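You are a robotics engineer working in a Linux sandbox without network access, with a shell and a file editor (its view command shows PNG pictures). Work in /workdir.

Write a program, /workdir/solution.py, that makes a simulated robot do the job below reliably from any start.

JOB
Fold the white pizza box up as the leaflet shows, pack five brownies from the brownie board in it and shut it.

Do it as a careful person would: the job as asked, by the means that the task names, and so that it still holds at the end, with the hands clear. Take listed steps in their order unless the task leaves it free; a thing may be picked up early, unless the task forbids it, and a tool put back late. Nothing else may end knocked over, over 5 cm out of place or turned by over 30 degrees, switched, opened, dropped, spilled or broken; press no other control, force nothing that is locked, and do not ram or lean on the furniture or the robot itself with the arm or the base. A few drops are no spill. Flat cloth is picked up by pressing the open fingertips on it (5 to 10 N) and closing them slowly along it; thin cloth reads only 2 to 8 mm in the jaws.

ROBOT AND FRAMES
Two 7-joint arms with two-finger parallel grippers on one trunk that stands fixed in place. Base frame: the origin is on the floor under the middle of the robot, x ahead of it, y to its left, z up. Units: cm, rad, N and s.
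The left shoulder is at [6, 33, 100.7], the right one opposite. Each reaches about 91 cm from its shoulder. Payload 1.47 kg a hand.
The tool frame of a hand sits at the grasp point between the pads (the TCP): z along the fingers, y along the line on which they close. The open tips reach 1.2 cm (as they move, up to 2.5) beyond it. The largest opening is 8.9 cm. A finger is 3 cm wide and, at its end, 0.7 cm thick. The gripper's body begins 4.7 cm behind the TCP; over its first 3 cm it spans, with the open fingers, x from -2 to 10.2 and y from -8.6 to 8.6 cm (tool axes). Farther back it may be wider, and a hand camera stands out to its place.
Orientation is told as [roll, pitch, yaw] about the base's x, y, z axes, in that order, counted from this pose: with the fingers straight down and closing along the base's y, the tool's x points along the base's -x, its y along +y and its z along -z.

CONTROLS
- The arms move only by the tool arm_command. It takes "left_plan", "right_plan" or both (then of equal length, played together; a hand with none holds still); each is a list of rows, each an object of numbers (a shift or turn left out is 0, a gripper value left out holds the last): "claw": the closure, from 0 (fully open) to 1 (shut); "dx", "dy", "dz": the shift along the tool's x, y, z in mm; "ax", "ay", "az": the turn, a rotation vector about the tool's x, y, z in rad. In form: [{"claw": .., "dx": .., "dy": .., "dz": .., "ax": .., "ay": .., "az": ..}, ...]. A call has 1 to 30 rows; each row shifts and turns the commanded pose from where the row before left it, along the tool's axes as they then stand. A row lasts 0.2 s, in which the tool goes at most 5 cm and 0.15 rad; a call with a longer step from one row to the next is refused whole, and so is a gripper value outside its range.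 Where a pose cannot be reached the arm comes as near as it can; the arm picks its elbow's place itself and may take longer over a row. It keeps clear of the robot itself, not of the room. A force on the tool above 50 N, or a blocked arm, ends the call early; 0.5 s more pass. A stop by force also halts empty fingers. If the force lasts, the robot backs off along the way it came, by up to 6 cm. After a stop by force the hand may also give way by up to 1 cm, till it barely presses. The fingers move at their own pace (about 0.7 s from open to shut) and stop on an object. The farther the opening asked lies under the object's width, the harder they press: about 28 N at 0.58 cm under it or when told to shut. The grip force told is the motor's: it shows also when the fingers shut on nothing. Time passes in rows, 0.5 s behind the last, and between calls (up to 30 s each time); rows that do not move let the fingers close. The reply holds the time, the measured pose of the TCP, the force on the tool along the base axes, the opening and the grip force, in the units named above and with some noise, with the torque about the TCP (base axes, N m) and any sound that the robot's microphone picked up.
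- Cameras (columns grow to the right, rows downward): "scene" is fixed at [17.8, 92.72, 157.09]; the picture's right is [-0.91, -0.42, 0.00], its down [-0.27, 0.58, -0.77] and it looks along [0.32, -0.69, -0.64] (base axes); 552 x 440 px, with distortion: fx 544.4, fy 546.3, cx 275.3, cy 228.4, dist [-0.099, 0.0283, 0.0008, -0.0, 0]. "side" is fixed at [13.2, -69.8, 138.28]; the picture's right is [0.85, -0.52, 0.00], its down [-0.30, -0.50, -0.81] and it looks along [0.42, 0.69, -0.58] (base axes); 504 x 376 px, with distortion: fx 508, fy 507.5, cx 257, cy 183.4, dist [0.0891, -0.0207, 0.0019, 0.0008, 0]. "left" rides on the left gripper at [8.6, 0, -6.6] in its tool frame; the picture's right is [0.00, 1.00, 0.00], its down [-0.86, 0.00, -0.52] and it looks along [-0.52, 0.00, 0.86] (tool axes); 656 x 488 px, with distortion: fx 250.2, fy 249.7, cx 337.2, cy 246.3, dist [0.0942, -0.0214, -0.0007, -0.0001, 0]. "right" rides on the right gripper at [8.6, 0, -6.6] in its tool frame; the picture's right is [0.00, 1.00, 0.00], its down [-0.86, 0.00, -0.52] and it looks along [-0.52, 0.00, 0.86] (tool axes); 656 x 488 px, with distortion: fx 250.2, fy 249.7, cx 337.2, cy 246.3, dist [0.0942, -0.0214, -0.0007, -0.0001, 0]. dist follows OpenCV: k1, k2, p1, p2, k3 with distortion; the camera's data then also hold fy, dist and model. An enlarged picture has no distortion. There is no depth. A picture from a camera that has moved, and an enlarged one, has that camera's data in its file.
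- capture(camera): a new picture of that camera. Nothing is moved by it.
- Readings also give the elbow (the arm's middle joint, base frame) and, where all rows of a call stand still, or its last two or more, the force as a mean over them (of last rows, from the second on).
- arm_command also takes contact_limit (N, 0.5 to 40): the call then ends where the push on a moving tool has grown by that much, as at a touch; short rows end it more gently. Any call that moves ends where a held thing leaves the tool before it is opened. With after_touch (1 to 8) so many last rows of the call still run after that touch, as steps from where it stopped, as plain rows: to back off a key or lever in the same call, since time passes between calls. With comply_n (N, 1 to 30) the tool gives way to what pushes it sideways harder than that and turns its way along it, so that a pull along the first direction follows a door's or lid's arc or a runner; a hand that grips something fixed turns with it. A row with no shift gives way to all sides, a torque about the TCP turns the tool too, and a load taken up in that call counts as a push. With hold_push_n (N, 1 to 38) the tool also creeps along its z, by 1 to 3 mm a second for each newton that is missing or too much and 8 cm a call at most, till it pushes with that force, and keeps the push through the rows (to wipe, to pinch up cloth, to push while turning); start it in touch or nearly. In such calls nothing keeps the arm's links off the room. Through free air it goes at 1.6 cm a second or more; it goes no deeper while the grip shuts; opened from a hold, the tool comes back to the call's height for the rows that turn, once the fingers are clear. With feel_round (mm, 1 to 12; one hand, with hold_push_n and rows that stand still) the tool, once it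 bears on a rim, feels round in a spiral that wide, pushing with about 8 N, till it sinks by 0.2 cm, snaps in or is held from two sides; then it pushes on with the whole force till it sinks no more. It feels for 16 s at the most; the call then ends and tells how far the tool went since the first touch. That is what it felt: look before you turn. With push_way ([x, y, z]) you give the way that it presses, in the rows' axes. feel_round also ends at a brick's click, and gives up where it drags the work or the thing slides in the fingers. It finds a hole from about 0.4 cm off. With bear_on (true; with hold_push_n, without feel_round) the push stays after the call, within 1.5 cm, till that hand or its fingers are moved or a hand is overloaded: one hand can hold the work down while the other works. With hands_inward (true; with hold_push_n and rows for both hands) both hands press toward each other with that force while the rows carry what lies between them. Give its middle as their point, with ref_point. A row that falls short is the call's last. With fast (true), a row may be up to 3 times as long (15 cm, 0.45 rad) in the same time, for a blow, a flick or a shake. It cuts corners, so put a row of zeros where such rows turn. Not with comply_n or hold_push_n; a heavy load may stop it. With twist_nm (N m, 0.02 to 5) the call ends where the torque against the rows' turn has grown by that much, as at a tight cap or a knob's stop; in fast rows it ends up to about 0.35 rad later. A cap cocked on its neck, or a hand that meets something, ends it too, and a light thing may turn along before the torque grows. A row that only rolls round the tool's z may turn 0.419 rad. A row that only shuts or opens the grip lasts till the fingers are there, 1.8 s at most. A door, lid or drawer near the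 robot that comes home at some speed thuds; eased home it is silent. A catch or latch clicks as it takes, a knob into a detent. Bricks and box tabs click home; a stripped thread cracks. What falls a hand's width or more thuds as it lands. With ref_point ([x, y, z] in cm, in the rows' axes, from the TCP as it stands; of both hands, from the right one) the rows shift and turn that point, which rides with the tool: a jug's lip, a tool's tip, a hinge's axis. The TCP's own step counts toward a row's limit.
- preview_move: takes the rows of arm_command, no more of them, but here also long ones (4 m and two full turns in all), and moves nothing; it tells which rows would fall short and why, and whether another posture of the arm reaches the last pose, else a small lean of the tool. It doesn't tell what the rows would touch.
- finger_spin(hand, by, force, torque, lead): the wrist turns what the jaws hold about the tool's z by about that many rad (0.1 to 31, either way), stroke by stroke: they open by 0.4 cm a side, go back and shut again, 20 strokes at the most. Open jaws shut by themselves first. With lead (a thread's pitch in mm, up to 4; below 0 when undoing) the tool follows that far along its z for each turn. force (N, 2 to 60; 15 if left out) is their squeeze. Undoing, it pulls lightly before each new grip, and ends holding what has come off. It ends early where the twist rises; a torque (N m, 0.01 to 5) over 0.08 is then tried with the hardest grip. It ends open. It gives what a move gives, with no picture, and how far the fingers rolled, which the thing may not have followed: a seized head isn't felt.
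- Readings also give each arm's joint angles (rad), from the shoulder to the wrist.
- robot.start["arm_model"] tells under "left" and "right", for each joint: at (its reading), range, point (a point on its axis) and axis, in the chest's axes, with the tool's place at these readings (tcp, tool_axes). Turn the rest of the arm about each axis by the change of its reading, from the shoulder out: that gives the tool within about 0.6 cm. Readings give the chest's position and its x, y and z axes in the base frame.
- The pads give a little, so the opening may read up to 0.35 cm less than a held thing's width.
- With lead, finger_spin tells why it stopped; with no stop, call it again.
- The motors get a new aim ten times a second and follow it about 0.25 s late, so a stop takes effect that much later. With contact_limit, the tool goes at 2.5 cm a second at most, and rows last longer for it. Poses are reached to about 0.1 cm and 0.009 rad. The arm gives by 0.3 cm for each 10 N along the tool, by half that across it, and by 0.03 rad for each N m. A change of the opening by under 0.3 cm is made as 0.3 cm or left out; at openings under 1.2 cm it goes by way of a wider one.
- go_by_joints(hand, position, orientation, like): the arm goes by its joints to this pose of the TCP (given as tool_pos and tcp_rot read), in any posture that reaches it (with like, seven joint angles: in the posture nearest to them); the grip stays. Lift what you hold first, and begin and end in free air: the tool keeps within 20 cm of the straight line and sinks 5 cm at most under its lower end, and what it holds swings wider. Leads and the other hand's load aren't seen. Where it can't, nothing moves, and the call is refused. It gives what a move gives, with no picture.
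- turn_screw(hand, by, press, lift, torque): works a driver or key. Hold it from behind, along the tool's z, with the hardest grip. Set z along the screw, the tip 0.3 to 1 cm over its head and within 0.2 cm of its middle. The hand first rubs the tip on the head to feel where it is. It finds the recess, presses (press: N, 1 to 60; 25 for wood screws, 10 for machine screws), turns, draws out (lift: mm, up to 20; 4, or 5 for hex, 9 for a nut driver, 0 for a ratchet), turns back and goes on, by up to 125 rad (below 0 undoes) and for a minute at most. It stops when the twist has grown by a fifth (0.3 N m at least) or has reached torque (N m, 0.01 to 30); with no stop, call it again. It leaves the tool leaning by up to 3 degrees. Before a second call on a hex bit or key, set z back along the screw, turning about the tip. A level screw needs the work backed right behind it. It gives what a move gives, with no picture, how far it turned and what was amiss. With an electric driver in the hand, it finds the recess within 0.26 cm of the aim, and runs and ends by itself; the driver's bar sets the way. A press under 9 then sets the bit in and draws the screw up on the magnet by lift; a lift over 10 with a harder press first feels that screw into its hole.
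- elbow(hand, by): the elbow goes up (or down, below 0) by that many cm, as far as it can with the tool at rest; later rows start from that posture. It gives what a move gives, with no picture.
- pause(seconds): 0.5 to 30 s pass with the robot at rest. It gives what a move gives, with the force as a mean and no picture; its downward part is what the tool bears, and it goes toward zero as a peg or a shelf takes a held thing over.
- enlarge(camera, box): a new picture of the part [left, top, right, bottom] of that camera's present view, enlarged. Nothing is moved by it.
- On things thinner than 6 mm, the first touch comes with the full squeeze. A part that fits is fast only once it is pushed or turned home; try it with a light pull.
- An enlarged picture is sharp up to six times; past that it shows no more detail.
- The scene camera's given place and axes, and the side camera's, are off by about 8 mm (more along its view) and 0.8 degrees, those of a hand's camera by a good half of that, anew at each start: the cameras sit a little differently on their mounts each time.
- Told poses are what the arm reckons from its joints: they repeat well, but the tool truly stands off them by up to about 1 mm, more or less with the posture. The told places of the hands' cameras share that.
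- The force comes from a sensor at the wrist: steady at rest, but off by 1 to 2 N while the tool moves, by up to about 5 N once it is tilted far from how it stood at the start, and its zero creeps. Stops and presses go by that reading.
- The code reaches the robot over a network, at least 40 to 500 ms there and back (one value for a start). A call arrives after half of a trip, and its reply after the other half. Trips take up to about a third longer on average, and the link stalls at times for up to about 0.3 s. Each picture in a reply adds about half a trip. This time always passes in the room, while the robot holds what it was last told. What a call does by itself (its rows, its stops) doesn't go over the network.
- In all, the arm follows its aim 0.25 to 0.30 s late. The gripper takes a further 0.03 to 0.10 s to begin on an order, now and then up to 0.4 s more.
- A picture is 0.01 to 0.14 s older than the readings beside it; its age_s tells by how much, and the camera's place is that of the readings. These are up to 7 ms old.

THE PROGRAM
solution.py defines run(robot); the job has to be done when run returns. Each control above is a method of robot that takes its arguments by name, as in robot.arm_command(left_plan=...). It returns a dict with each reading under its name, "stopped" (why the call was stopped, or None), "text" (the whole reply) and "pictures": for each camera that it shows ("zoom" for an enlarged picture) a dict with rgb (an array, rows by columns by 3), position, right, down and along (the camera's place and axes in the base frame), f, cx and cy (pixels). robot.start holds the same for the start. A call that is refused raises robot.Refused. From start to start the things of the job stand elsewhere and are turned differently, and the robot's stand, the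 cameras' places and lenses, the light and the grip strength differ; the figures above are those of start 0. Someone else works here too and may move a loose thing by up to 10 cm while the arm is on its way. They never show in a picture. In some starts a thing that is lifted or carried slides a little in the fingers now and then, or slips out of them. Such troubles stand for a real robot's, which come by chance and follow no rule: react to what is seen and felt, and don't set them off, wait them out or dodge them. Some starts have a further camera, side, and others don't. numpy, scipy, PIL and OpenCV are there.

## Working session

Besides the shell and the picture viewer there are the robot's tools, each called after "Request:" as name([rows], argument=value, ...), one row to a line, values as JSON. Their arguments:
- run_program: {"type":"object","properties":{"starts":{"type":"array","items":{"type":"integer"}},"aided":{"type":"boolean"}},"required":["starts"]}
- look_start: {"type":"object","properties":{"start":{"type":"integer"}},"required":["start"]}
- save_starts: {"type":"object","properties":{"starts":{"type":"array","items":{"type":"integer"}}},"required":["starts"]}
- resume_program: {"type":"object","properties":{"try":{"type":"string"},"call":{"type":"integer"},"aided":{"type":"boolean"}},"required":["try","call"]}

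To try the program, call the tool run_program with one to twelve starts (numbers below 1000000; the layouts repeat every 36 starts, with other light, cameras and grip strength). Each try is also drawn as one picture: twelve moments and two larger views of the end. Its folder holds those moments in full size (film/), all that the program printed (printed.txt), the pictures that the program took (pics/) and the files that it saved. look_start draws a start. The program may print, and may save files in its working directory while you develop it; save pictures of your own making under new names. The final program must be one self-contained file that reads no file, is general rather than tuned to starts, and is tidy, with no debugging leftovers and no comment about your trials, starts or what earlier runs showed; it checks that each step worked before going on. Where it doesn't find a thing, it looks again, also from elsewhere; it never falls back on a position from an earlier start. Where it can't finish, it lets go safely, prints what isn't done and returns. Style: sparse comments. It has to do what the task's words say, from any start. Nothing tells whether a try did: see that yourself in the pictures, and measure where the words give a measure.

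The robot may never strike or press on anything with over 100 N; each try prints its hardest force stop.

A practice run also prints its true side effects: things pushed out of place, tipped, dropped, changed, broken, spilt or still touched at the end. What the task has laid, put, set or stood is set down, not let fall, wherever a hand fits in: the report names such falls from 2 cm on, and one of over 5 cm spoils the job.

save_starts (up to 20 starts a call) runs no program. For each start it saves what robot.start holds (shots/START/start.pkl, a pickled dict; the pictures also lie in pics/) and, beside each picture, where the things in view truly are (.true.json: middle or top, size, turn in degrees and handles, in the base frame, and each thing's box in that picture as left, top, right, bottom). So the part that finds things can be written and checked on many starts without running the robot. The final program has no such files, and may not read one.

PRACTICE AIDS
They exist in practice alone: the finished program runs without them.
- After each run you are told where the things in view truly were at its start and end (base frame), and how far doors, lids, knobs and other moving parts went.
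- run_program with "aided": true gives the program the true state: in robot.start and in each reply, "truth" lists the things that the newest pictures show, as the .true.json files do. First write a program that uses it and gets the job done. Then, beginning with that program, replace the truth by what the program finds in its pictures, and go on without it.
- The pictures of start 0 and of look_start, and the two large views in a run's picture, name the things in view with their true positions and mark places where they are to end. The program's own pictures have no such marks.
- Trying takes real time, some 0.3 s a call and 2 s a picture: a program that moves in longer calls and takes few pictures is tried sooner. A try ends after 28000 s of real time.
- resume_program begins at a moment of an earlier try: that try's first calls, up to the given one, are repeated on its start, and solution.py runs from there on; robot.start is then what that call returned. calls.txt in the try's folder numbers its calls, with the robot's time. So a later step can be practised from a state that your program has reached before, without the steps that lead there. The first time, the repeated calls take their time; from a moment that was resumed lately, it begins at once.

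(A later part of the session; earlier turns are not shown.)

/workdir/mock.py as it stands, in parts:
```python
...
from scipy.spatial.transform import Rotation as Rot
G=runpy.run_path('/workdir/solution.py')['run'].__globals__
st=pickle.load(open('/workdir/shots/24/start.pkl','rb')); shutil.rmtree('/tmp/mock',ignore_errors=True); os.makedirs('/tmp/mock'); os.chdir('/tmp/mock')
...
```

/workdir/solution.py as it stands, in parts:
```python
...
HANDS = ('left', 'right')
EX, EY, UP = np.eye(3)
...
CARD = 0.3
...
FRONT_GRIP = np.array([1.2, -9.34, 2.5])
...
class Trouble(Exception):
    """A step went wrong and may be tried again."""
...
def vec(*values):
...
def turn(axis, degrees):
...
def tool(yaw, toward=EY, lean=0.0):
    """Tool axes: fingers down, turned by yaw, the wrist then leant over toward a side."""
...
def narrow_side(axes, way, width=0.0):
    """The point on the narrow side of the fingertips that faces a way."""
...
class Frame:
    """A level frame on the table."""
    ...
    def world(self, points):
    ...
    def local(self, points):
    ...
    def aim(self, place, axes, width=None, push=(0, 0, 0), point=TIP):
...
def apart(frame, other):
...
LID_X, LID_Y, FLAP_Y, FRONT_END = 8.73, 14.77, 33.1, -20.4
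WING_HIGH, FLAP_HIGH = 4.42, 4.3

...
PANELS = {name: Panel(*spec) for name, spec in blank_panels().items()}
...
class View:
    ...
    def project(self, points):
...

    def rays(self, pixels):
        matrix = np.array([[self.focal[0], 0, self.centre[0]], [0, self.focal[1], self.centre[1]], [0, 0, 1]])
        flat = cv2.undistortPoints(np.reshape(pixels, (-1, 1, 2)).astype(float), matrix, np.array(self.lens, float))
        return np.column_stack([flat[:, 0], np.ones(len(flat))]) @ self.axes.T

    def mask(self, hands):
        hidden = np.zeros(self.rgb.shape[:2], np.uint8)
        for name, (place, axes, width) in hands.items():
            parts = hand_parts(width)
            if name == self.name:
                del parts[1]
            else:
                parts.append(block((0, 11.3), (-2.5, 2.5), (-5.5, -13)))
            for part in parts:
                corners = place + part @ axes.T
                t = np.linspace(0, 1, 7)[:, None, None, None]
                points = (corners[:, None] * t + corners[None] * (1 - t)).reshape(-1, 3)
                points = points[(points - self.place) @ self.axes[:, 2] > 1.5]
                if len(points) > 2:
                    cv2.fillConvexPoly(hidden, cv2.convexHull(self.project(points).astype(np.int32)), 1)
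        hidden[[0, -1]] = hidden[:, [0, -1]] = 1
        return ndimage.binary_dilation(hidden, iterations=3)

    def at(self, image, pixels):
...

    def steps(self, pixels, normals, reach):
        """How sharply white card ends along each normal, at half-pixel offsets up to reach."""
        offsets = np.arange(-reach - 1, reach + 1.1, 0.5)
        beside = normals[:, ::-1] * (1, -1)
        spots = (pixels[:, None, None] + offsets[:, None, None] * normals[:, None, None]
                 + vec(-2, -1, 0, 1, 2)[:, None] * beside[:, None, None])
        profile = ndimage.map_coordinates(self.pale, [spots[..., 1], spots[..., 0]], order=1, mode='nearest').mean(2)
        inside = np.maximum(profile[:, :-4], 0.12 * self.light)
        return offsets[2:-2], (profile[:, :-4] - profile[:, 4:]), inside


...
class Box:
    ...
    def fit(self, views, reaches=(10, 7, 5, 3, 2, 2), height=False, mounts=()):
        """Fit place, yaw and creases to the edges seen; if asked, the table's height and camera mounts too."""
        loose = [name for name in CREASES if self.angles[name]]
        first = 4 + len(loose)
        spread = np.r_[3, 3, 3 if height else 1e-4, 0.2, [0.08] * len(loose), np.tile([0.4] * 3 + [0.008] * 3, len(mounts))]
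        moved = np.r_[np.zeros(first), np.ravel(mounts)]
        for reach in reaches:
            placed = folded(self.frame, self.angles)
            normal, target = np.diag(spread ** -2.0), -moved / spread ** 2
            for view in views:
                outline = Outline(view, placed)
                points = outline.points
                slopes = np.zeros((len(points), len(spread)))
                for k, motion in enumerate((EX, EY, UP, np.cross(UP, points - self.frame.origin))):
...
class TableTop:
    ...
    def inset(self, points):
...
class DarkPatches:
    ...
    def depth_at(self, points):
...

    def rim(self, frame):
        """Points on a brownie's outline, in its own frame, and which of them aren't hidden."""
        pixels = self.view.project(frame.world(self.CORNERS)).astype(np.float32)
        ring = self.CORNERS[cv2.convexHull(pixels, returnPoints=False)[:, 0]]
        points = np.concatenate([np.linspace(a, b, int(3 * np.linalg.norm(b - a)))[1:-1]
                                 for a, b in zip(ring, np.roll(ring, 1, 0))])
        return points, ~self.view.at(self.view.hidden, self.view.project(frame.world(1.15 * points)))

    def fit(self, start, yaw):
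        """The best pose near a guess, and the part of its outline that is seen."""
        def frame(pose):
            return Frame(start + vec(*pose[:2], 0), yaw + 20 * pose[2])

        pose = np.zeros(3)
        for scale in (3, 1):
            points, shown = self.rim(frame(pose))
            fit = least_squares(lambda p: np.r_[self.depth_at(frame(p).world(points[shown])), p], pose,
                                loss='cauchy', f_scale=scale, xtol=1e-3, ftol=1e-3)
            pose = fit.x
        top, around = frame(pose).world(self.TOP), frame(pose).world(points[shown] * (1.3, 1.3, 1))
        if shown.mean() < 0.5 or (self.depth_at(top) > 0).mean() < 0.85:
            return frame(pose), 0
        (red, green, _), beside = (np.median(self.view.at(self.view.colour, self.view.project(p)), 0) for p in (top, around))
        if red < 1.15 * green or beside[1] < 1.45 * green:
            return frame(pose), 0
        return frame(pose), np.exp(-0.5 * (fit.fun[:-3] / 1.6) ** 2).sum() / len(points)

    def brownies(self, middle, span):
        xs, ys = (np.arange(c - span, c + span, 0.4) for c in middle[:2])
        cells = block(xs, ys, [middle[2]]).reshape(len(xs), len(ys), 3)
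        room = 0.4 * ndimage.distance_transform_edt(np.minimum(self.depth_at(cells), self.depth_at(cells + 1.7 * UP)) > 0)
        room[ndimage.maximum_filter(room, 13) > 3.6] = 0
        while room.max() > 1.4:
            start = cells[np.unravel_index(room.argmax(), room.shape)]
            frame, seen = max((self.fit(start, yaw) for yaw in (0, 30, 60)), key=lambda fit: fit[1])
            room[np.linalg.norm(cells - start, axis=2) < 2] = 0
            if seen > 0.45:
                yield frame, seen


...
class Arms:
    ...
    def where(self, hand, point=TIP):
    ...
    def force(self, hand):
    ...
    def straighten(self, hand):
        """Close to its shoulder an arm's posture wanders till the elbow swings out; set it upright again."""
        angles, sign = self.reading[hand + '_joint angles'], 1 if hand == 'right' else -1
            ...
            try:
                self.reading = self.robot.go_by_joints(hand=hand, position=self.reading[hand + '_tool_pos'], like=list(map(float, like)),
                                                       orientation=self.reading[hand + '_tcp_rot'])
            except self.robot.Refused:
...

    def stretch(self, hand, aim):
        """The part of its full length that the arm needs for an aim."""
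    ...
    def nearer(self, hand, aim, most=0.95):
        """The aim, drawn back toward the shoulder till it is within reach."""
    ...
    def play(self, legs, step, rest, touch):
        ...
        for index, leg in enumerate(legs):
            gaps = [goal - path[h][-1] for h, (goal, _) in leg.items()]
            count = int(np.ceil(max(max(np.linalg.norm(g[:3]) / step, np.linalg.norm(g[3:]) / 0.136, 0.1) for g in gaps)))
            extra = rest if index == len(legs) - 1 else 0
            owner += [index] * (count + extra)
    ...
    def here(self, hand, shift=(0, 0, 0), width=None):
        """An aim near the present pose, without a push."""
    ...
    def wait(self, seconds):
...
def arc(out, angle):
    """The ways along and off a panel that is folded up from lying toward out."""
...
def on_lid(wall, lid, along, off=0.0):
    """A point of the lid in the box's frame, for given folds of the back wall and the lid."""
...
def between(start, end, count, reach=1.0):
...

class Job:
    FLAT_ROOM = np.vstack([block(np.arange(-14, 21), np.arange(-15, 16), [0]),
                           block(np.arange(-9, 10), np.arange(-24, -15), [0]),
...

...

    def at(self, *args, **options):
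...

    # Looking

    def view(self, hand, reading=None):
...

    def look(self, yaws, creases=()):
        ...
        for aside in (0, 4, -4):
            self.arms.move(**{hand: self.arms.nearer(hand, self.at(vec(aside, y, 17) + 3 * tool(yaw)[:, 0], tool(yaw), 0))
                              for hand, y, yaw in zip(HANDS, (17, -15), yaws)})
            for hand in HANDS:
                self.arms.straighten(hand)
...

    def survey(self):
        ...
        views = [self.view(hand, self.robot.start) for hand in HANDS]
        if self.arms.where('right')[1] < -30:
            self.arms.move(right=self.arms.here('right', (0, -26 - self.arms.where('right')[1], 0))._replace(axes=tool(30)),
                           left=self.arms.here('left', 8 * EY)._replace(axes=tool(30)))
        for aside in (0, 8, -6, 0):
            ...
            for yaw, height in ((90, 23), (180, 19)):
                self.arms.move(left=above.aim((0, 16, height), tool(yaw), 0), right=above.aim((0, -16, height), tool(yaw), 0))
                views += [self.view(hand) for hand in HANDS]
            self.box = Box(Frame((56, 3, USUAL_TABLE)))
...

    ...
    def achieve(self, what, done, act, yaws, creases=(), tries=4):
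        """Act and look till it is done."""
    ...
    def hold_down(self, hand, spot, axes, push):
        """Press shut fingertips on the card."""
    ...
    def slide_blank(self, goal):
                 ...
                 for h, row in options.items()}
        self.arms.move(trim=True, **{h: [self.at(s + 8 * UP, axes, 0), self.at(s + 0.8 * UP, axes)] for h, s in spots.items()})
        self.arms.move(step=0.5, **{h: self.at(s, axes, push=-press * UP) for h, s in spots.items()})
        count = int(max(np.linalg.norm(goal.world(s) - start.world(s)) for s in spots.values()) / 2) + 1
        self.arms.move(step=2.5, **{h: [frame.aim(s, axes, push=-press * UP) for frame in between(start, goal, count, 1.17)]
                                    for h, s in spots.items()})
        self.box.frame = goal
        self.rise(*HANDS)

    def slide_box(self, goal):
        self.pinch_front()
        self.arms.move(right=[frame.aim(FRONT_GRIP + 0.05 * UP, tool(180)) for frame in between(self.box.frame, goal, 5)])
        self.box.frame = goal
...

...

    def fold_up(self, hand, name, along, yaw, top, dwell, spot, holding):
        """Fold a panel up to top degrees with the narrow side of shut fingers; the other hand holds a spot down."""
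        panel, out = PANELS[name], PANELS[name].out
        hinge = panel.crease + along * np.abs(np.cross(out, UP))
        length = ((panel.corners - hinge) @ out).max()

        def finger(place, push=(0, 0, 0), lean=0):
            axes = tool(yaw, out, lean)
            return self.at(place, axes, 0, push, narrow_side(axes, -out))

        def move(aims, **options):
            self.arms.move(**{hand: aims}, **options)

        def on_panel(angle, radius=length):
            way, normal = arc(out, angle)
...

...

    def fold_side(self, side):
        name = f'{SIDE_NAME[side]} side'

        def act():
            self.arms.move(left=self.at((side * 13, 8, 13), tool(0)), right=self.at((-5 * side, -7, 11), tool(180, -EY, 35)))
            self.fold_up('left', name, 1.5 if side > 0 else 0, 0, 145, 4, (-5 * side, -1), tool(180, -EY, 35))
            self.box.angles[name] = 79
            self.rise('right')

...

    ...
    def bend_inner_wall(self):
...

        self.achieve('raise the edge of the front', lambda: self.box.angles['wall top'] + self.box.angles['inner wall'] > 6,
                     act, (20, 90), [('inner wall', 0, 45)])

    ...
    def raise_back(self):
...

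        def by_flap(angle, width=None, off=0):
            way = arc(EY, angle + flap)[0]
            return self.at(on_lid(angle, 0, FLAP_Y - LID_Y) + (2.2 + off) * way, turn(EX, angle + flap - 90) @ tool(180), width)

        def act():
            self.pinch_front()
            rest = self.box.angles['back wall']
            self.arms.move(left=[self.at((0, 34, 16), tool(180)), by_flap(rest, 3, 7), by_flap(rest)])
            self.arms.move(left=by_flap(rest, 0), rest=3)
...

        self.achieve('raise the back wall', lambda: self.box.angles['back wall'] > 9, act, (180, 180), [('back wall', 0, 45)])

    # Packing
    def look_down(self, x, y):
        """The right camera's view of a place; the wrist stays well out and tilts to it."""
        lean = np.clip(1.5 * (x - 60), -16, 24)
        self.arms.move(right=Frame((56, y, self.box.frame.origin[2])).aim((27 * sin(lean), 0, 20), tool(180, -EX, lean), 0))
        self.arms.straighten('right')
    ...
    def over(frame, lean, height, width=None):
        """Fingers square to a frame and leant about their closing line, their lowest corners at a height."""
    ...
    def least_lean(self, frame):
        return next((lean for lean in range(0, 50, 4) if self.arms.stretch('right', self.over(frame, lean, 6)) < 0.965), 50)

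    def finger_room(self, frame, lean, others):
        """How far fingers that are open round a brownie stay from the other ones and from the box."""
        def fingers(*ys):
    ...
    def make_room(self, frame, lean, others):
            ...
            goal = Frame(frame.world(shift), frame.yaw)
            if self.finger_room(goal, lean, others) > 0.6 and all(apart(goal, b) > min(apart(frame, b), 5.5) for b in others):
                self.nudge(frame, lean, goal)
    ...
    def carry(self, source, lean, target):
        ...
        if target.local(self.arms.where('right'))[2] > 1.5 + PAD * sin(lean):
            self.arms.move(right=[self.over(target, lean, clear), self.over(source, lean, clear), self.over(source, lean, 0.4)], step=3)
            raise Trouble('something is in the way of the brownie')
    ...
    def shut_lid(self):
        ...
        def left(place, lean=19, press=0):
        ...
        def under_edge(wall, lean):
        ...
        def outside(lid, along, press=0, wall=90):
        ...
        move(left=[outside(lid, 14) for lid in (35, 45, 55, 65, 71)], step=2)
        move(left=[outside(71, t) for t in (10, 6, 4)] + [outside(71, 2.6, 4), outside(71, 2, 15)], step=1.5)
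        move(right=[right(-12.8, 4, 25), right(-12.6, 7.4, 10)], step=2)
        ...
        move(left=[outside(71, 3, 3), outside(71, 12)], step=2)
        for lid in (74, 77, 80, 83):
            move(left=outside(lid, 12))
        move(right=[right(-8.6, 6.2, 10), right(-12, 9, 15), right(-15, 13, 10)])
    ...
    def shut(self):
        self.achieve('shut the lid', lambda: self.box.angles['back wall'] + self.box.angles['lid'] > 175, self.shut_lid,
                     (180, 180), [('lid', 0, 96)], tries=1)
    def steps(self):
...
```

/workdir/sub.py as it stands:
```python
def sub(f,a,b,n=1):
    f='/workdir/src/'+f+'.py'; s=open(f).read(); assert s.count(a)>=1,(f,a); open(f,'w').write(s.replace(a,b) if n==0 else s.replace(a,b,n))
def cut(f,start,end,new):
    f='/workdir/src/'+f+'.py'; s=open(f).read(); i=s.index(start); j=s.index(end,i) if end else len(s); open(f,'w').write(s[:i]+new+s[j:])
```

```bash
cd /workdir && mkdir -p /tmp/bak1 && cp src/*.py /tmp/bak1/ && cat > /tmp/e.py <<'EOF'
import sys; sys.path.insert(0,'/workdir')
from sub import *
sub('geo','WING_HIGH, FLAP_HIGH = 4.42, 4.3','FLAP_HIGH = 4.3')
cut('eyes','    def rays(','    def mask(','')
sub('eyes',"[0.08] * len(loose), np.tile(","[0.08] * len(loose),\n                       np.tile(")
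sub('cake',"""        (red, green, _), beside = (np.median(self.view.at(self.view.colour, self.view.project(p)), 0) for p in (top, around))
        if red < 1.15 * green or beside[1] < 1.45 * green:""","""        red, green, _ = self.colour_at(top)
        if red < 1.15 * green or self.colour_at(around)[1] < 1.45 * green:""")
sub('cake',"""    def rim(self""","""    def colour_at(self, points):
        return np.median(self.view.at(self.view.colour, self.view.project(points)), 0)

    def rim(self""")
sub('cake',"""        room = 0.4 * ndimage.distance_transform_edt(np.minimum(self.depth_at(cells), self.depth_at(cells + 1.7 * UP)) > 0)""",
"""        dark = (self.depth_at(cells) > 0) & (self.depth_at(cells + 1.7 * UP) > 0)
        room = 0.4 * ndimage.distance_transform_edt(dark)""")
sub('arms',"""self.robot.go_by_joints(hand=hand, position=self.reading[hand + '_tool_pos'], like=list(map(float, like)),
                                                       orientation=self.reading[hand + '_tcp_rot'])""","""self.robot.go_by_joints(hand=hand, like=list(map(float, like)),
                                                       position=self.reading[hand + '_tool_pos'],
                                                       orientation=self.reading[hand + '_tcp_rot'])""")
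sub('arms',"""            gaps = [goal - path[h][-1] for h, (goal, _) in leg.items()]
            count = int(np.ceil(max(max(np.linalg.norm(g[:3]) / step, np.linalg.norm(g[3:]) / 0.136, 0.1) for g in gaps)))
""","""            gaps = np.reshape([goal - path[h][-1] for h, (goal, _) in leg.items()], (-1, 2, 3))
            count = max(int(np.ceil((np.linalg.norm(gaps, axis=2) / (step, 0.136)).max())), 1)
""")
sub('job',"""            self.arms.move(**{hand: self.arms.nearer(hand, self.at(vec(aside, y, 17) + 3 * tool(yaw)[:, 0], tool(yaw), 0))
                              for hand, y, yaw in zip(HANDS, (17, -15), yaws)})
""","""            aims = {hand: self.at(vec(aside, y, 17) + 3 * axes[:, 0], axes, 0)
                    for hand, y, axes in zip(HANDS, (17, -15), map(tool, yaws))}
            self.arms.move(**{hand: self.arms.nearer(hand, aim) for hand, aim in aims.items()})
""")
sub('job',"""        if self.arms.where('right')[1] < -30:
            self.arms.move(right=self.arms.here('right', (0, -26 - self.arms.where('right')[1], 0))._replace(axes=tool(30)),
""","""        inward = -26 - self.arms.where('right')[1]
        if inward > 4:
            self.arms.move(right=self.arms.here('right', inward * EY)._replace(axes=tool(30)),
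""")
sub('job',"""above.aim((0, 16, height), tool(yaw), 0), right=""","""above.aim((0, 16, height), tool(yaw), 0),
                               right=""")
sub('job',"""[self.at(s + 8 * UP, axes, 0), self.at(s + 0.8 * UP, axes)] for h, s in spots.items()})""","""[self.at(s + z * UP, axes, 0) for z in (8, 0.8)] for h, s in spots.items()})""")
sub('job',"""        self.arms.move(step=2.5, **{h: [frame.aim(s, axes, push=-press * UP) for frame in between(start, goal, count, 1.17)]
                                    for h, s in spots.items()})
""","""        path = between(start, goal, count, 1.17)
        self.arms.move(step=2.5, **{h: [f.aim(s, axes, push=-press * UP) for f in path] for h, s in spots.items()})
""")
sub('job',"[frame.aim(FRONT_GRIP + 0.05 * UP, tool(180)) for frame in between(","[f.aim(FRONT_GRIP + 0.05 * UP, tool(180)) for f in between(")
sub('job',"""            self.arms.move(left=self.at((side * 13, 8, 13), tool(0)), right=self.at((-5 * side, -7, 11), tool(180, -EY, 35)))
            self.fold_up('left', name, 1.5 if side > 0 else 0, 0, 145, 4, (-5 * side, -1), tool(180, -EY, 35))
""","""            holding = tool(180, -EY, 35)
            self.arms.move(left=self.at((side * 13, 8, 13), tool(0)), right=self.at((-5 * side, -7, 11), holding))
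            self.fold_up('left', name, 1.5 if side > 0 else 0, 0, 145, 4, (-5 * side, -1), holding)
""")
sub('job',"""        self.achieve('raise the edge of the front', lambda: self.box.angles['wall top'] + self.box.angles['inner wall'] > 6,
                     act, (20, 90)""","""        self.achieve('raise the edge of the front', lambda: self.bend('wall top', 'inner wall') > 6, act,
                     (20, 90)""")
sub('job',"""    # Looking
""","""    def bend(self, *names):
        return sum(self.box.angles[name] for name in names)

    # Looking
""")
sub('job',"""            way = arc(EY, angle + flap)[0]
            return self.at(on_lid(angle, 0, FLAP_Y - LID_Y) + (2.2 + off) * way, turn(EX""","""            place = on_lid(angle, 0, FLAP_Y - LID_Y) + (2.2 + off) * arc(EY, angle + flap)[0]
            return self.at(place, turn(EX""")
sub('job',"""lambda: self.box.angles['back wall'] > 9, act, (180, 180), [""","""lambda: self.box.angles['back wall'] > 9, act, (180, 180),
                     [""")
sub('job',"""        lean = np.clip(1.5 * (x - 60), -16, 24)
        self.arms.move(right=Frame((56, y, self.box.frame.origin[2])).aim((27""","""        lean, below = np.clip(1.5 * (x - 60), -16, 24), Frame((56, y, self.box.frame.origin[2]))
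        self.arms.move(right=below.aim((27""")
sub('job',"""        return next((lean for lean in range(0, 50, 4) if self.arms.stretch('right', self.over(frame, lean, 6)) < 0.965), 50)""",
"""        leans = (lean for lean in range(0, 50, 4) if self.arms.stretch('right', self.over(frame, lean, 6)) < 0.965)
        return next(leans, 50)""")
sub('job',"""            if self.finger_room(goal, lean, others) > 0.6 and all(apart(goal, b) > min(apart(frame, b), 5.5) for b in others):""",
"""            clear = all(apart(goal, b) > min(apart(frame, b), 5.5) for b in others)
            if clear and self.finger_room(goal, lean, others) > 0.6:""")
sub('job',"""            self.arms.move(right=[self.over(target, lean, clear), self.over(source, lean, clear), self.over(source, lean, 0.4)], step=3)""",
"""            back = ((target, clear), (source, clear), (source, 0.4))
            self.arms.move(right=[self.over(frame, lean, height) for frame, height in back], step=3)""")

cut('job','    def fold_up(','    def fold_side(','''    def fold_up(self, hand, name, along, yaw, top, dwell, spot, holding):
        """Fold a panel up to top degrees while the other hand holds a spot down."""
        folder, out = Folder(self.arms, self.box.frame, hand, name, along, yaw), PANELS[name].out
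        overhanging = self.table.inset(self.box.frame.world(folder.on_panel(0))) < -1.6
        flat = self.box.angles[name] < 8 and not overhanging
        self.hold_down(HANDS[hand == 'left'], spot, holding, 9 * out - 33 * UP if flat else 2 * out - 22 * UP)
        folder.approach()
        if flat:
            folder.lift_by_friction(top)
        if not flat or top > folder.FRICTION_TOP:
            folder.push_over(top, dwell, overhanging)
        self.box.angles[name] = 0.6 * (top - 8)

''')
sub('job','class Job:\n','''class Folder:
    """Folds a panel up with the narrow side of one hand's shut fingers."""
    FRICTION_TOP = 55
    THRUST = 20

    def __init__(self, arms, frame, hand, name, along, yaw):
        self.arms, self.frame, self.hand, self.name, self.yaw = arms, frame, hand, name, yaw
        panel, self.out = PANELS[name], PANELS[name].out
        self.hinge = panel.crease + along * np.abs(np.cross(self.out, UP))
        self.length = ((panel.corners - self.hinge) @ self.out).max()
        self.outside = self.on_panel(0, 0.9)

    def on_panel(self, angle, past_edge=0.0):
        way, normal = arc(self.out, angle)
        return self.hinge + (self.length + past_edge) * way - CARD / 2 * normal

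    def finger(self, place, push=(0, 0, 0), lean=0):
        axes = tool(self.yaw, self.out, lean)
        return self.frame.aim(place, axes, 0, push, narrow_side(axes, -self.out))

    def finger_place(self):
        return self.frame.local(self.arms.where(self.hand, self.finger(self.outside).point))

    def felt(self):
        return self.arms.force(self.hand) @ self.frame.axes

    def move(self, aims, **options):
        self.arms.move(**{self.hand: aims}, **options)

    def approach(self):
        self.move([self.finger(self.outside + z * UP) for z in (7.5, 0.7)], trim=True)

    def press_edge(self):
        """Push on the flat panel's cut edge. Returns the finger's height and the push that gives the wanted thrust."""
        self.move(self.finger(self.outside - 0.35 * UP), step=0.5, rest=1)
        floor = self.finger_place()[2] - 0.05 if self.felt()[2] > 2 else -0.35
        out, edge, push = self.out, self.on_panel(0), self.THRUST
        self.move(self.finger(edge + (floor - 0.1) * UP, -3 * out), step=0.8)
        for _ in range(5):
            self.move(self.finger(edge + floor * UP, -push * out), step=0.8)
            felt = self.felt()
            edge = edge + (self.finger_place() - edge) @ out * out
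            if (self.on_panel(0) - edge) @ out > 1.5:
                raise Trouble(f'the edge of the {self.name} was not felt')
            missing = self.THRUST - felt @ out + 0.4 * max(felt[2], 0)
            if abs(missing) < 3 and felt[2] < 5:
                break
            push = np.clip(push + 0.6 * missing, self.THRUST - 4, self.THRUST + 4)
            floor += 0.04 * max(felt[2] - 2, 0)
        self.hinge = self.hinge + edge - self.on_panel(0)
        return floor, push

    def lift_by_friction(self, top):
        """Only friction can start an edge off the table; once bent, it stays high enough to push."""
        floor, push = self.press_edge()
        for angle in (5, 12, 20, 31):
            way, normal = arc(self.out, angle)
            lift = min(angle / 2, 5.5) * normal
            self.move(self.finger(self.on_panel(angle) + floor * UP, lift - push * way), step=0.25)
            thrust = self.felt() @ way
            if thrust < 5:
                raise Trouble(f'the {self.name} slipped off the finger')
            push = np.clip(push + self.THRUST - thrust, self.THRUST - 6, self.THRUST + 12)
        if top > self.FRICTION_TOP:
            under = (self.on_panel(30) + 1.6 * self.out, self.on_panel(0, 1) + 0.25 * UP)
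            self.move([self.finger(place) for place in under], step=0.6)
        else:
            self.move(self.finger(self.on_panel(top) + (floor - 0.2) * UP, -7 * self.out), step=0.6, rest=4)
            self.move([self.finger(self.outside + z * UP) for z in (3, 9)])

    def pushing(self, angle, overhanging):
        out, normal, place = self.out, arc(self.out, angle)[1], self.on_panel(angle)
        if angle >= 90:
            return self.finger(self.on_panel(angle, -1.1), 3.5 * normal)
        if overhanging and angle < 48:
            lean = np.interp(angle, (14, 48), (25, 0))
            return self.finger(place - 1.6 * arc(out, 90 - lean)[0], 4 * normal - 2 * out, lean)
        place[2] = max(place[2] - 1.1, 0.25)
        return self.finger(place, -np.interp(angle, (12, 24, 48, 90), (7, 7, 5, 3.5)) * out)

    def push_over(self, top, dwell, overhanging):
        """Push a panel that is off the table, or juts past its edge, over to top degrees and hold it there."""
        if overhanging:
            self.move([self.finger(self.outside - 1.5 * UP, lean=25), self.pushing(0, True)])
        angles = [a for a in (14, 24, 36, 48, 60, 75, 90, 106, 122, 138, 152) if a < top - 5] + [top]
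        self.move([self.pushing(a, overhanging) for a in angles])
        self.arms.wait(dwell)
        back = [self.on_panel(a, -1.1) for a in (135, 110, 85, 65) if a < top]
        self.move([self.finger(place) for place in back + [self.on_panel(0, 0.8) + z * UP for z in (3.5, 8)]])


class Job:
''')
cut('job',"""        rest = self.box.angles['back wall']
        edge = on_lid""","""        move(left=[outside(71, t) for t""","""        wall, lid = self.box.angles['back wall'], self.box.angles['lid']
        backstop = [right(-13, 12, 10), right(-11.5, 8, 30), right(-10.6, 3, 30), right(-9.85, 3, 30)]
        if wall + lid < 70:
            _, y, z = on_lid(wall, lid, FLAP_Y - LID_Y)
            low = max(z - 3.5, 0.5)
            move(right=backstop, left=[left((0, 38, 18), 10), left((0, 39, low + 7), 35),
                                       left((0, 37, low + 2), 35), left((0, y + 0.5, low), 35)])
            rising = ((12, 35), (25, 35), (35, 30), (45, 25), (55, 20), (65, 19), (70, 19))
            move(left=[under_edge(angle, lean) for angle, lean in rising if angle > wall + lid], step=3)
            move(left=[outside(0, 15, wall=75), outside(0, 14, wall=89), outside(15, 14), outside(25, 14)], step=3)
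        else:
            behind = on_lid(wall, lid, 14, -3)
            move(right=backstop, left=[left((0, max(behind[1], 10) + 4, 22)), left(behind)])
        move(left=[outside(angle, 14) for angle in (35, 45, 55, 65) if angle > lid] + [outside(71, 14)], step=2)
""")
sub('job',"""        for lid in (74, 77, 80, 83):
            move(left=outside(lid, 12))""","""        for angle in (74, 77, 80, 83):
            move(left=outside(angle, 12))""")
cut('job',"""        self.achieve('shut the lid'""","""    def steps(""","""        self.achieve('shut the lid', lambda: self.bend('back wall', 'lid') > 175, self.shut_lid,
                     (180, 180), [('back wall', 0, 93), ('lid', 0, 96)], tries=2)

""")
EOF
python3 /tmp/e.py; ./M final; awk 'length>120{print FNR": "length}' solution.py; ./M; python3 mock.py 2>&1 | tail -5; ls runs/080_start86/snap_3[5-9]*; grep -E "^==" runs/080_start86/log.txt | tail -2
```

```text
Tue Dec 29 10:55:39 2026
Tue Dec 29 10:55:39 2026
  1 == 0 find the flat box call 0 robot 0s real 0s
  1 PRINT CRASH Traceback (most recent call last):
  1 == end call 12 robot 16s real 4s
runs/080_start86/snap_365l.png
runs/080_start86/snap_366r.png
== 15 shut the lid call 346 robot 677s real 1053s
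== end call 366 robot 720s real 1134s
```

```bash
cd /workdir && tail -30 /tmp/mock/log.txt; cat mock.py | head -120; wc -l src/*.py
```

```text
[10] 13 r(-0.00 -4.00 -1.50) F(0 0 7) w0.96   
[11] 15 r(-0.00 -4.00 10.00) F(0 0 0) w0.96   
[12] 16 l(3.00 17.00 17.00) F(0 0 0) w0.30 r(3.00 -15.00 17.00) F(0 0 0) w0.96   
PRINT CRASH Traceback (most recent call last):
  File "/workdir/solution.py", line 1701, in run
    try: _run(robot)
         ~~~~^^^^^^^
  File "/workdir/solution.py", line 1576, in run
    step()
    ~~~~^^
  File "/workdir/solution.py", line 1695, in go
    D.step = name; save_state(s, i); log(f'== {i} {name} call {D.n} robot {s.arms.reading["time"]:.0f}s real {_time.time()-D.t0:.0f}s'); step()
                                                                                                                                         ~~~~^^
  File "/workdir/solution.py", line 945, in survey
    self.look((180, 180))
    ~~~~~~~~~^^^^^^^^^^^^
  File "/workdir/solution.py", line 921, in look
    self.arms.straighten(hand)
    ~~~~~~~~~~~~~~~~~~~~^^^^^^
  File "/workdir/solution.py", line 1633, in _w
    n = D.n; _f(s, *a); _n += f' give {np.linalg.norm(s.give(*a)[:3]):.2f}' if len(a) > 1 else ' ' + a[0] + str(np.round(s.reading[a[0] + '_joint angles'], 1)) if a else ''; F = D.job.box.frame if D.job.box else Frame((0, 0, 74)); r = s.reading
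             ~~^^^^^^^
  File "/workdir/solution.py", line 627, in straighten
    self.reading = self.robot.go_by_joints(hand=hand, like=list(map(float, like)),
                   ^^^^^^^^^^^^^^^^^^^^^^^
  File "/workdir/solution.py", line 1608, in __getattr__
    f = getattr(s.r, k)
AttributeError: 'Robot' object has no attribute 'go_by_joints'

== end call 12 robot 16s real 4s
# kinematic smoke test of solution.py (debug build): no physics, every act is run once
import pickle,runpy,os,sys,numpy as np,shutil
from scipy.spatial.transform import Rotation as Rot
G=runpy.run_path('/workdir/solution.py')['run'].__globals__
st=pickle.load(open('/workdir/shots/24/start.pkl','rb')); shutil.rmtree('/tmp/mock',ignore_errors=True); os.makedirs('/tmp/mock'); os.chdir('/tmp/mock')
R0=np.diag([-1.,1,-1]); push={'left':np.zeros(3),'right':np.zeros(3)}
class Robot:
    class Refused(Exception): pass
    start=st
    def __init__(s): s.r={k:v for k,v in st.items() if k!='pictures'}
    def arm_command(s,contact_limit=None,bear_on=0,hold_push_n=0,push_way=0,**p):
        r=dict(s.r); r['stopped']=None
        assert len({len(v) for v in p.values()})==1
        for k,rows in p.items():
            h=k[:-5]; P=np.array(r[h+'_tool_pos']); R=Rot.from_euler('xyz',r[h+'_tcp_rot']).as_matrix()@R0; assert 1<=len(rows)<=30
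            for w in rows:
                d=np.array([w.get(x,0) for x in('dx','dy','dz')])/10; a=np.array([w.get(x,0) for x in('ax','ay','az')]); assert np.linalg.norm(d)<=5 and np.linalg.norm(a)<=.15,(d,a)
                P=P+R@d; R=R@Rot.from_rotvec(a).as_matrix()
                if 'claw' in w: r[h+'_width']=max(8.9*(1-w['claw']),.3 if h=='left' else .96)
            r[h+'_tool_pos']=list(P); r[h+'_tcp_rot']=list(Rot.from_matrix(R@R0).as_euler('xyz')); r[h+'_force']=list(-push[h])
            stt=G['to_state'](P,R); q=list(r[h+'_joint angles']); q[6]=(stt[5]-np.pi-np.arctan2(P[1]-(33 if h=='left' else -33),P[0]-6))*(1 if h=='left' else -1); r[h+'_joint angles']=q
        r['time']+=.2*len(rows)+.7; r['text']='heard: click' if push['left'][2]<-30 else ''
        if contact_limit: r['stopped']="row's line"
        s.r=r; return r
    def pause(s,seconds): s.r=dict(s.r,time=s.r['time']+seconds); return s.r
    def capture(s,camera): return dict(s.r,pictures={camera:st['pictures'][camera]})
A,J,B=G['Arms'],G['Job'],G['Box']; goal=A.goal
def g2(s,h,aim):
    push[h]=aim.push; k=s.stretch(h,aim)
    if k>.985: G['log']('   STRETCH',h,round(k,3))
    return goal(s,h,aim._replace(push=0*aim.push))
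A.goal=g2
cal=J.calibrate
def c2(s,views,height): s.box.frame=G['Frame']((51.8,9.7,74)); cal(s,views[:2],height); return True
J.calibrate=c2; J.feel_height=(lambda f: lambda s:(f(s),74.)[1])(J.feel_height)
TT=G['TableTop']; ti=TT.__init__; TT.__init__=lambda s,v,b: ti(s,v[:2],b)
fol=B.follow
def f2(s,views,creases=()):
    keep=s.frame,dict(s.angles)
    if not hasattr(B,'once') and creases: B.once=1; fol(s,views,creases)
    s.frame,s.angles=keep; return True
B.follow=f2
fb=G['find_brownies']; n=[0]
def b2(views,middle,span,levels):
    F=G['Frame']; fb(views,middle,(3,3),levels)
    if span[0]==13: return [F(middle,10)]
    if span[0]==12: n[0]+=1; return [] if n[0]==1 else [F(np.add(middle,(i,0,0))) for i in range(5)]
    return [F((50+7*i,-27,75),10) for i in range(5)]
G['covered']=(lambda f,n=[0]: lambda v,p:(f(v,p),n.append(0),1.*(len(n)==2))[2])(G['covered']); G['find_brownies']=b2; G['LAST']=99; G['CHEAT']=0
G['run'](Robot()); os.system("grep -E '^==|STRETCH|PRINT' log.txt | uniq -c | cut -c5-")
  211 src/arms.py
   73 src/cake.py
  116 src/dbg.py
  256 src/eyes.py
  171 src/geo.py
  817 src/job.py
   56 src/table.py
 1700 total
```

```bash
cd /workdir && cat src/arms.py
```

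```text
def to_state(place, axes):
    """A pose as six numbers: the place, the tilt about x and y, and the yaw."""
    side = np.cross(-UP, axes[:, 2])
    tilt = side / max(np.linalg.norm(side), 1e-9) * np.arccos(np.clip(-axes[2, 2], -1, 1))
    level = spin(-tilt) @ axes @ FINGERS_DOWN
    return vec(*place, *tilt[:2], (np.arctan2(level[1, 0], level[0, 0]) + np.pi / 4) % (2 * np.pi) - np.pi / 4)


def state_axes(state):
    return spin(vec(*state[3:5], 0)) @ spin(state[5] * UP) @ FINGERS_DOWN


def row_between(start, end):
    axes = state_axes(start)
    shift = 10 * (end[:3] - start[:3]) @ axes
    twist = Rotation.from_matrix(axes.T @ state_axes(end)).as_rotvec()
    return dict(zip(('dx', 'dy', 'dz', 'ax', 'ay', 'az'), map(float, np.r_[shift.round(4), twist.round(6)])))


class Arms:
    """Takes the hands through aims, allowing for how the arms give under a push."""
    JOINT_GIVE = vec(0.68, 0.56, 1.64, 1.5, 2.1, 1.5, 2.8) * 1e-3
    MOST_GIVE = 2.9

    def __init__(self, robot):
        self.robot, self.reading, self.model = robot, robot.start, robot.start['arm_model']
        self.shoulder = {h: np.add(self.model[h]['point'][0], robot.start['chest position']) for h in HANDS}
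        self.bias = {h: np.zeros(3) for h in HANDS}
        self.zero = {h: np.zeros(3) for h in HANDS}
        self.state = {h: self.measured(h) for h in HANDS}
        self.clicked = False
        self.bearing_ways = {}

    def pose(self, hand):
        axes = Rotation.from_euler('xyz', self.reading[hand + '_tcp_rot']).as_matrix() @ FINGERS_DOWN
        return np.array(self.reading[hand + '_tool_pos'], float), axes

    def where(self, hand, point=TIP):
        place, axes = self.pose(hand)
        return place + axes @ point

    def force(self, hand):
        return self.reading[hand + '_force'] - self.zero[hand]

    def width(self, hand):
        return self.reading[hand + '_width']

    def grip(self, hand):
        return self.reading[hand + '_grip_force']

    def bearing(self, hand, place):
        return np.arctan2(*(place - self.shoulder[hand])[1::-1])

    def measured(self, hand):
        """The present state, its yaw counted within the last joint's one turn."""
        state = to_state(*self.pose(hand))
        roll = self.reading[hand + '_joint angles'][6] * (1 if hand == 'left' else -1)
        state[5] += 2 * np.pi * np.round((self.bearing(hand, state[:3]) + np.pi + roll - state[5]) / (2 * np.pi))
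        return state

    def straighten(self, hand):
        """Close to its shoulder an arm's posture wanders till the elbow swings out; set it upright again."""
        angles, sign = self.reading[hand + '_joint angles'], 1 if hand == 'right' else -1
        state = self.measured(hand)
        bearing = self.bearing(hand, state[:3])
        if abs(angles[0] - sign * bearing) > 0.6:
            like = [sign * bearing, 0.2, 0, angles[3], 0, angles[5], sign * (bearing + np.pi - state[5])]
            try:
                self.reading = self.robot.go_by_joints(hand=hand, like=list(map(float, like)),
                                                       position=self.reading[hand + '_tool_pos'],
                                                       orientation=self.reading[hand + '_tcp_rot'])
            except self.robot.Refused:
                return
            self.state[hand] = self.measured(hand)

    def stretch(self, hand, aim):
        """The part of its full length that the arm needs for an aim."""
        points = np.array(self.model[hand]['point'])
        full = np.linalg.norm(points[3] - points[0]) + np.linalg.norm(points[4] - points[3])
        wrist = (self.model[hand]['tcp'] - points[4]) @ np.array(self.model[hand]['tool_axes']).T
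        way = (aim.place - self.shoulder[hand]) @ aim.axes - aim.point
        return np.hypot(np.linalg.norm(way[:2]) - np.linalg.norm(wrist[:2]), way[2] - abs(wrist[2])) / full

    def nearer(self, hand, aim, most=0.95):
        """The aim, drawn back toward the shoulder till it is within reach."""
        while self.stretch(hand, aim) > most:
            aim = aim._replace(place=aim.place + unit((self.shoulder[hand] - aim.place) * (1, 1, 0)))
        return aim

    def jacobian(self, hand):
        model, axes, shift, joints = self.model[hand], np.eye(3), np.zeros(3), []
        for axis, point, then, now in zip(model['axis'], model['point'], model['at'],
                                          self.reading[hand + '_joint angles']):
            axis, point = axes @ unit(np.array(axis)), axes @ point + shift
            joints.append((axis, point))
            rotation = spin(axis * (now - then))
            axes, shift = rotation @ axes, rotation @ (shift - point) + point
        tcp = axes @ model['tcp'] + shift
        return np.array([np.r_[np.cross(axis, tcp - point) / 100, axis] for axis, point in joints]).T

    def give(self, hand, aim):
        """Shift and turn by which the arm yields to an aim's push."""
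        along = aim.axes[:, 2] * (aim.axes[:, 2] @ aim.push)
        moment, jacobian = np.cross(aim.axes @ aim.point / 100, aim.push), self.jacobian(hand)
        give = jacobian @ (self.JOINT_GIVE * (np.r_[aim.push, moment] @ jacobian))
        return np.r_[100 * give[:3] + 0.034 * along + 0.0125 * (aim.push - along), give[3:] + 0.019 * moment]

    def goal(self, hand, aim):
        give = self.give(hand, aim)
        give /= max(1, np.linalg.norm(give[:3]) / self.MOST_GIVE)
        state = to_state(aim.place - aim.axes @ aim.point + give[:3] + self.bias[hand], spin(give[3:]) @ aim.axes)
        state[5] = np.clip(state[5], *(self.bearing(hand, state[:3]) + np.radians([9, 351])))
        return state

    def bear_on(self, hand, aim):
        """Press with an aim's full push, also while the other hand works."""
        self.move(step=0.7, **{hand: [aim._replace(push=0 * aim.push), aim._replace(push=0.6 * aim.push)]})
        give = self.give(hand, aim)[:3]
        way = self.bearing_ways[hand] = unit(give)
        push = aim.push * min(1, self.MOST_GIVE / np.linalg.norm(give))
        self.reading = self.robot.arm_command(
            **{hand + '_plan': [{'dz': 0.0}] * 8}, bear_on=True, hold_push_n=float((push - self.zero[hand]) @ way),
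            push_way=list(map(float, way @ state_axes(self.state[hand]))))
        if self.reading['stopped']:
            raise Trouble(self.reading['stopped'].split(';')[0])

    def ease_off(self):
        """End what bear_on began."""
        while self.bearing_ways:
            hand, way = self.bearing_ways.popitem()
            row = row_between(self.state[hand], self.state[hand] - np.r_[1.8 * way, 0, 0, 0])
            self.reading = self.robot.arm_command(**{hand + '_plan': [row] * 3 + [{'dz': 0.0}]})
            self.state[hand] = self.measured(hand) + np.r_[self.bias[hand], 0, 0, 0]

    def move(self, step=4.5, rest=0, touch=None, trim=False, **plans):
        """Play each hand's aims, leg by leg together. True if it ended at a touch.

        With trim, the hands that end without a push take their place error and force zero there."""
        plans = {h: plan if isinstance(plan, list) else [plan] for h, plan in plans.items()}
        legs = [{h: plan[min(k, len(plan) - 1)] for h, plan in plans.items()}
                for k in range(max(map(len, plans.values())))]
        legs = [{h: (self.goal(h, aim), aim.width) for h, aim in leg.items()} for leg in legs]
        others = {h: (self.state[h], None) for h in HANDS if h not in plans}
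        for _ in range(6):
            why, done = self.play(legs, step, rest + trim, touch)
            if why in (None, 'touch'):
                break
            if why != 'interrupted':
                raise Trouble(why)
            legs = [{**others, **leg} for leg in legs[done:]]
        else:
            raise Trouble('a place could not be reached')
        for hand, plan in plans.items():
            if trim and not why and not plan[-1].push.any():
                self.bias[hand] = np.clip(self.state[hand][:3] - self.pose(hand)[0], -0.5, 0.5)
                self.zero[hand] = np.array(self.reading[hand + '_force'])
        return why == 'touch'

    def play(self, legs, step, rest, touch):
        """Returns why the rows ended early, if they did, and how many legs were done."""
        path, rows, owner = {h: [self.state[h]] for h in legs[0]}, {h: [] for h in legs[0]}, []
        for index, leg in enumerate(legs):
            gaps = np.reshape([goal - path[h][-1] for h, (goal, _) in leg.items()], (-1, 2, 3))
            count = max(int(np.ceil((np.linalg.norm(gaps, axis=2) / (step, 0.136)).max())), 1)
            extra = rest if index == len(legs) - 1 else 0
            owner += [index] * (count + extra)
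            for hand, (goal, width) in leg.items():
                states = list(np.linspace(path[hand][-1], goal, count + 1)) + [goal] * extra
                added = [row_between(a, b) for a, b in zip(states, states[1:])]
                if width is not None:
                    added[0]['claw'] = float(np.clip(1 - width / FULL_OPEN, 0, 1))
                path[hand] += states[1:]
                rows[hand] += added
        limit = {'contact_limit': touch} if touch else {}
        for first in range(0, len(owner), 30):
            last = min(first + 30, len(owner))
            self.reading = self.robot.arm_command(**{h + '_plan': r[first:last] for h, r in rows.items()}, **limit)
            stopped, text = self.reading['stopped'], self.reading['text']
            self.clicked |= bool(re.search(r'heard:.*click', text))
            short = re.search(r'out of reach.*', text)
            if not stopped and not short:
                self.state.update({hand: states[last] for hand, states in path.items()})
                continue
            for hand, states in path.items():
                self.state[hand] = self.passed(hand, states[first:last + 1])
            if stopped and "row's line" in stopped:
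                return 'touch', 0
            for hand in HANDS:
                if stopped or f'{hand} hand out of reach' in text:
                    self.state[hand] = self.measured(hand)
            row = re.search(r'row (\d+)', stopped or short[0])
            done = owner[min(first + (int(row[1]) if row else 1), last) - 1]
            if not stopped:
                return 'interrupted', min(done + 1, len(legs) - 1)
            return 'interrupted' if 'left the tool' in stopped else stopped.split(';')[0], done
        return None, len(legs)

    def passed(self, hand, states):
        """The state on a path that lies nearest to where the hand is."""
        fine = np.concatenate([np.linspace(a, b, 100) for a, b in zip(states, states[1:])])
        off = fine - self.measured(hand) - np.r_[self.bias[hand], 0, 0, 0]
        return fine[np.linalg.norm(off, axis=1).argmin()]

    def here(self, hand, shift=(0, 0, 0), width=None):
        """An aim near the present pose, without a push."""
        return Aim(self.where(hand) + shift, self.pose(hand)[1], width, np.zeros(3), TIP)

    def wait(self, seconds):
        self.reading = self.robot.pause(seconds=seconds)
```

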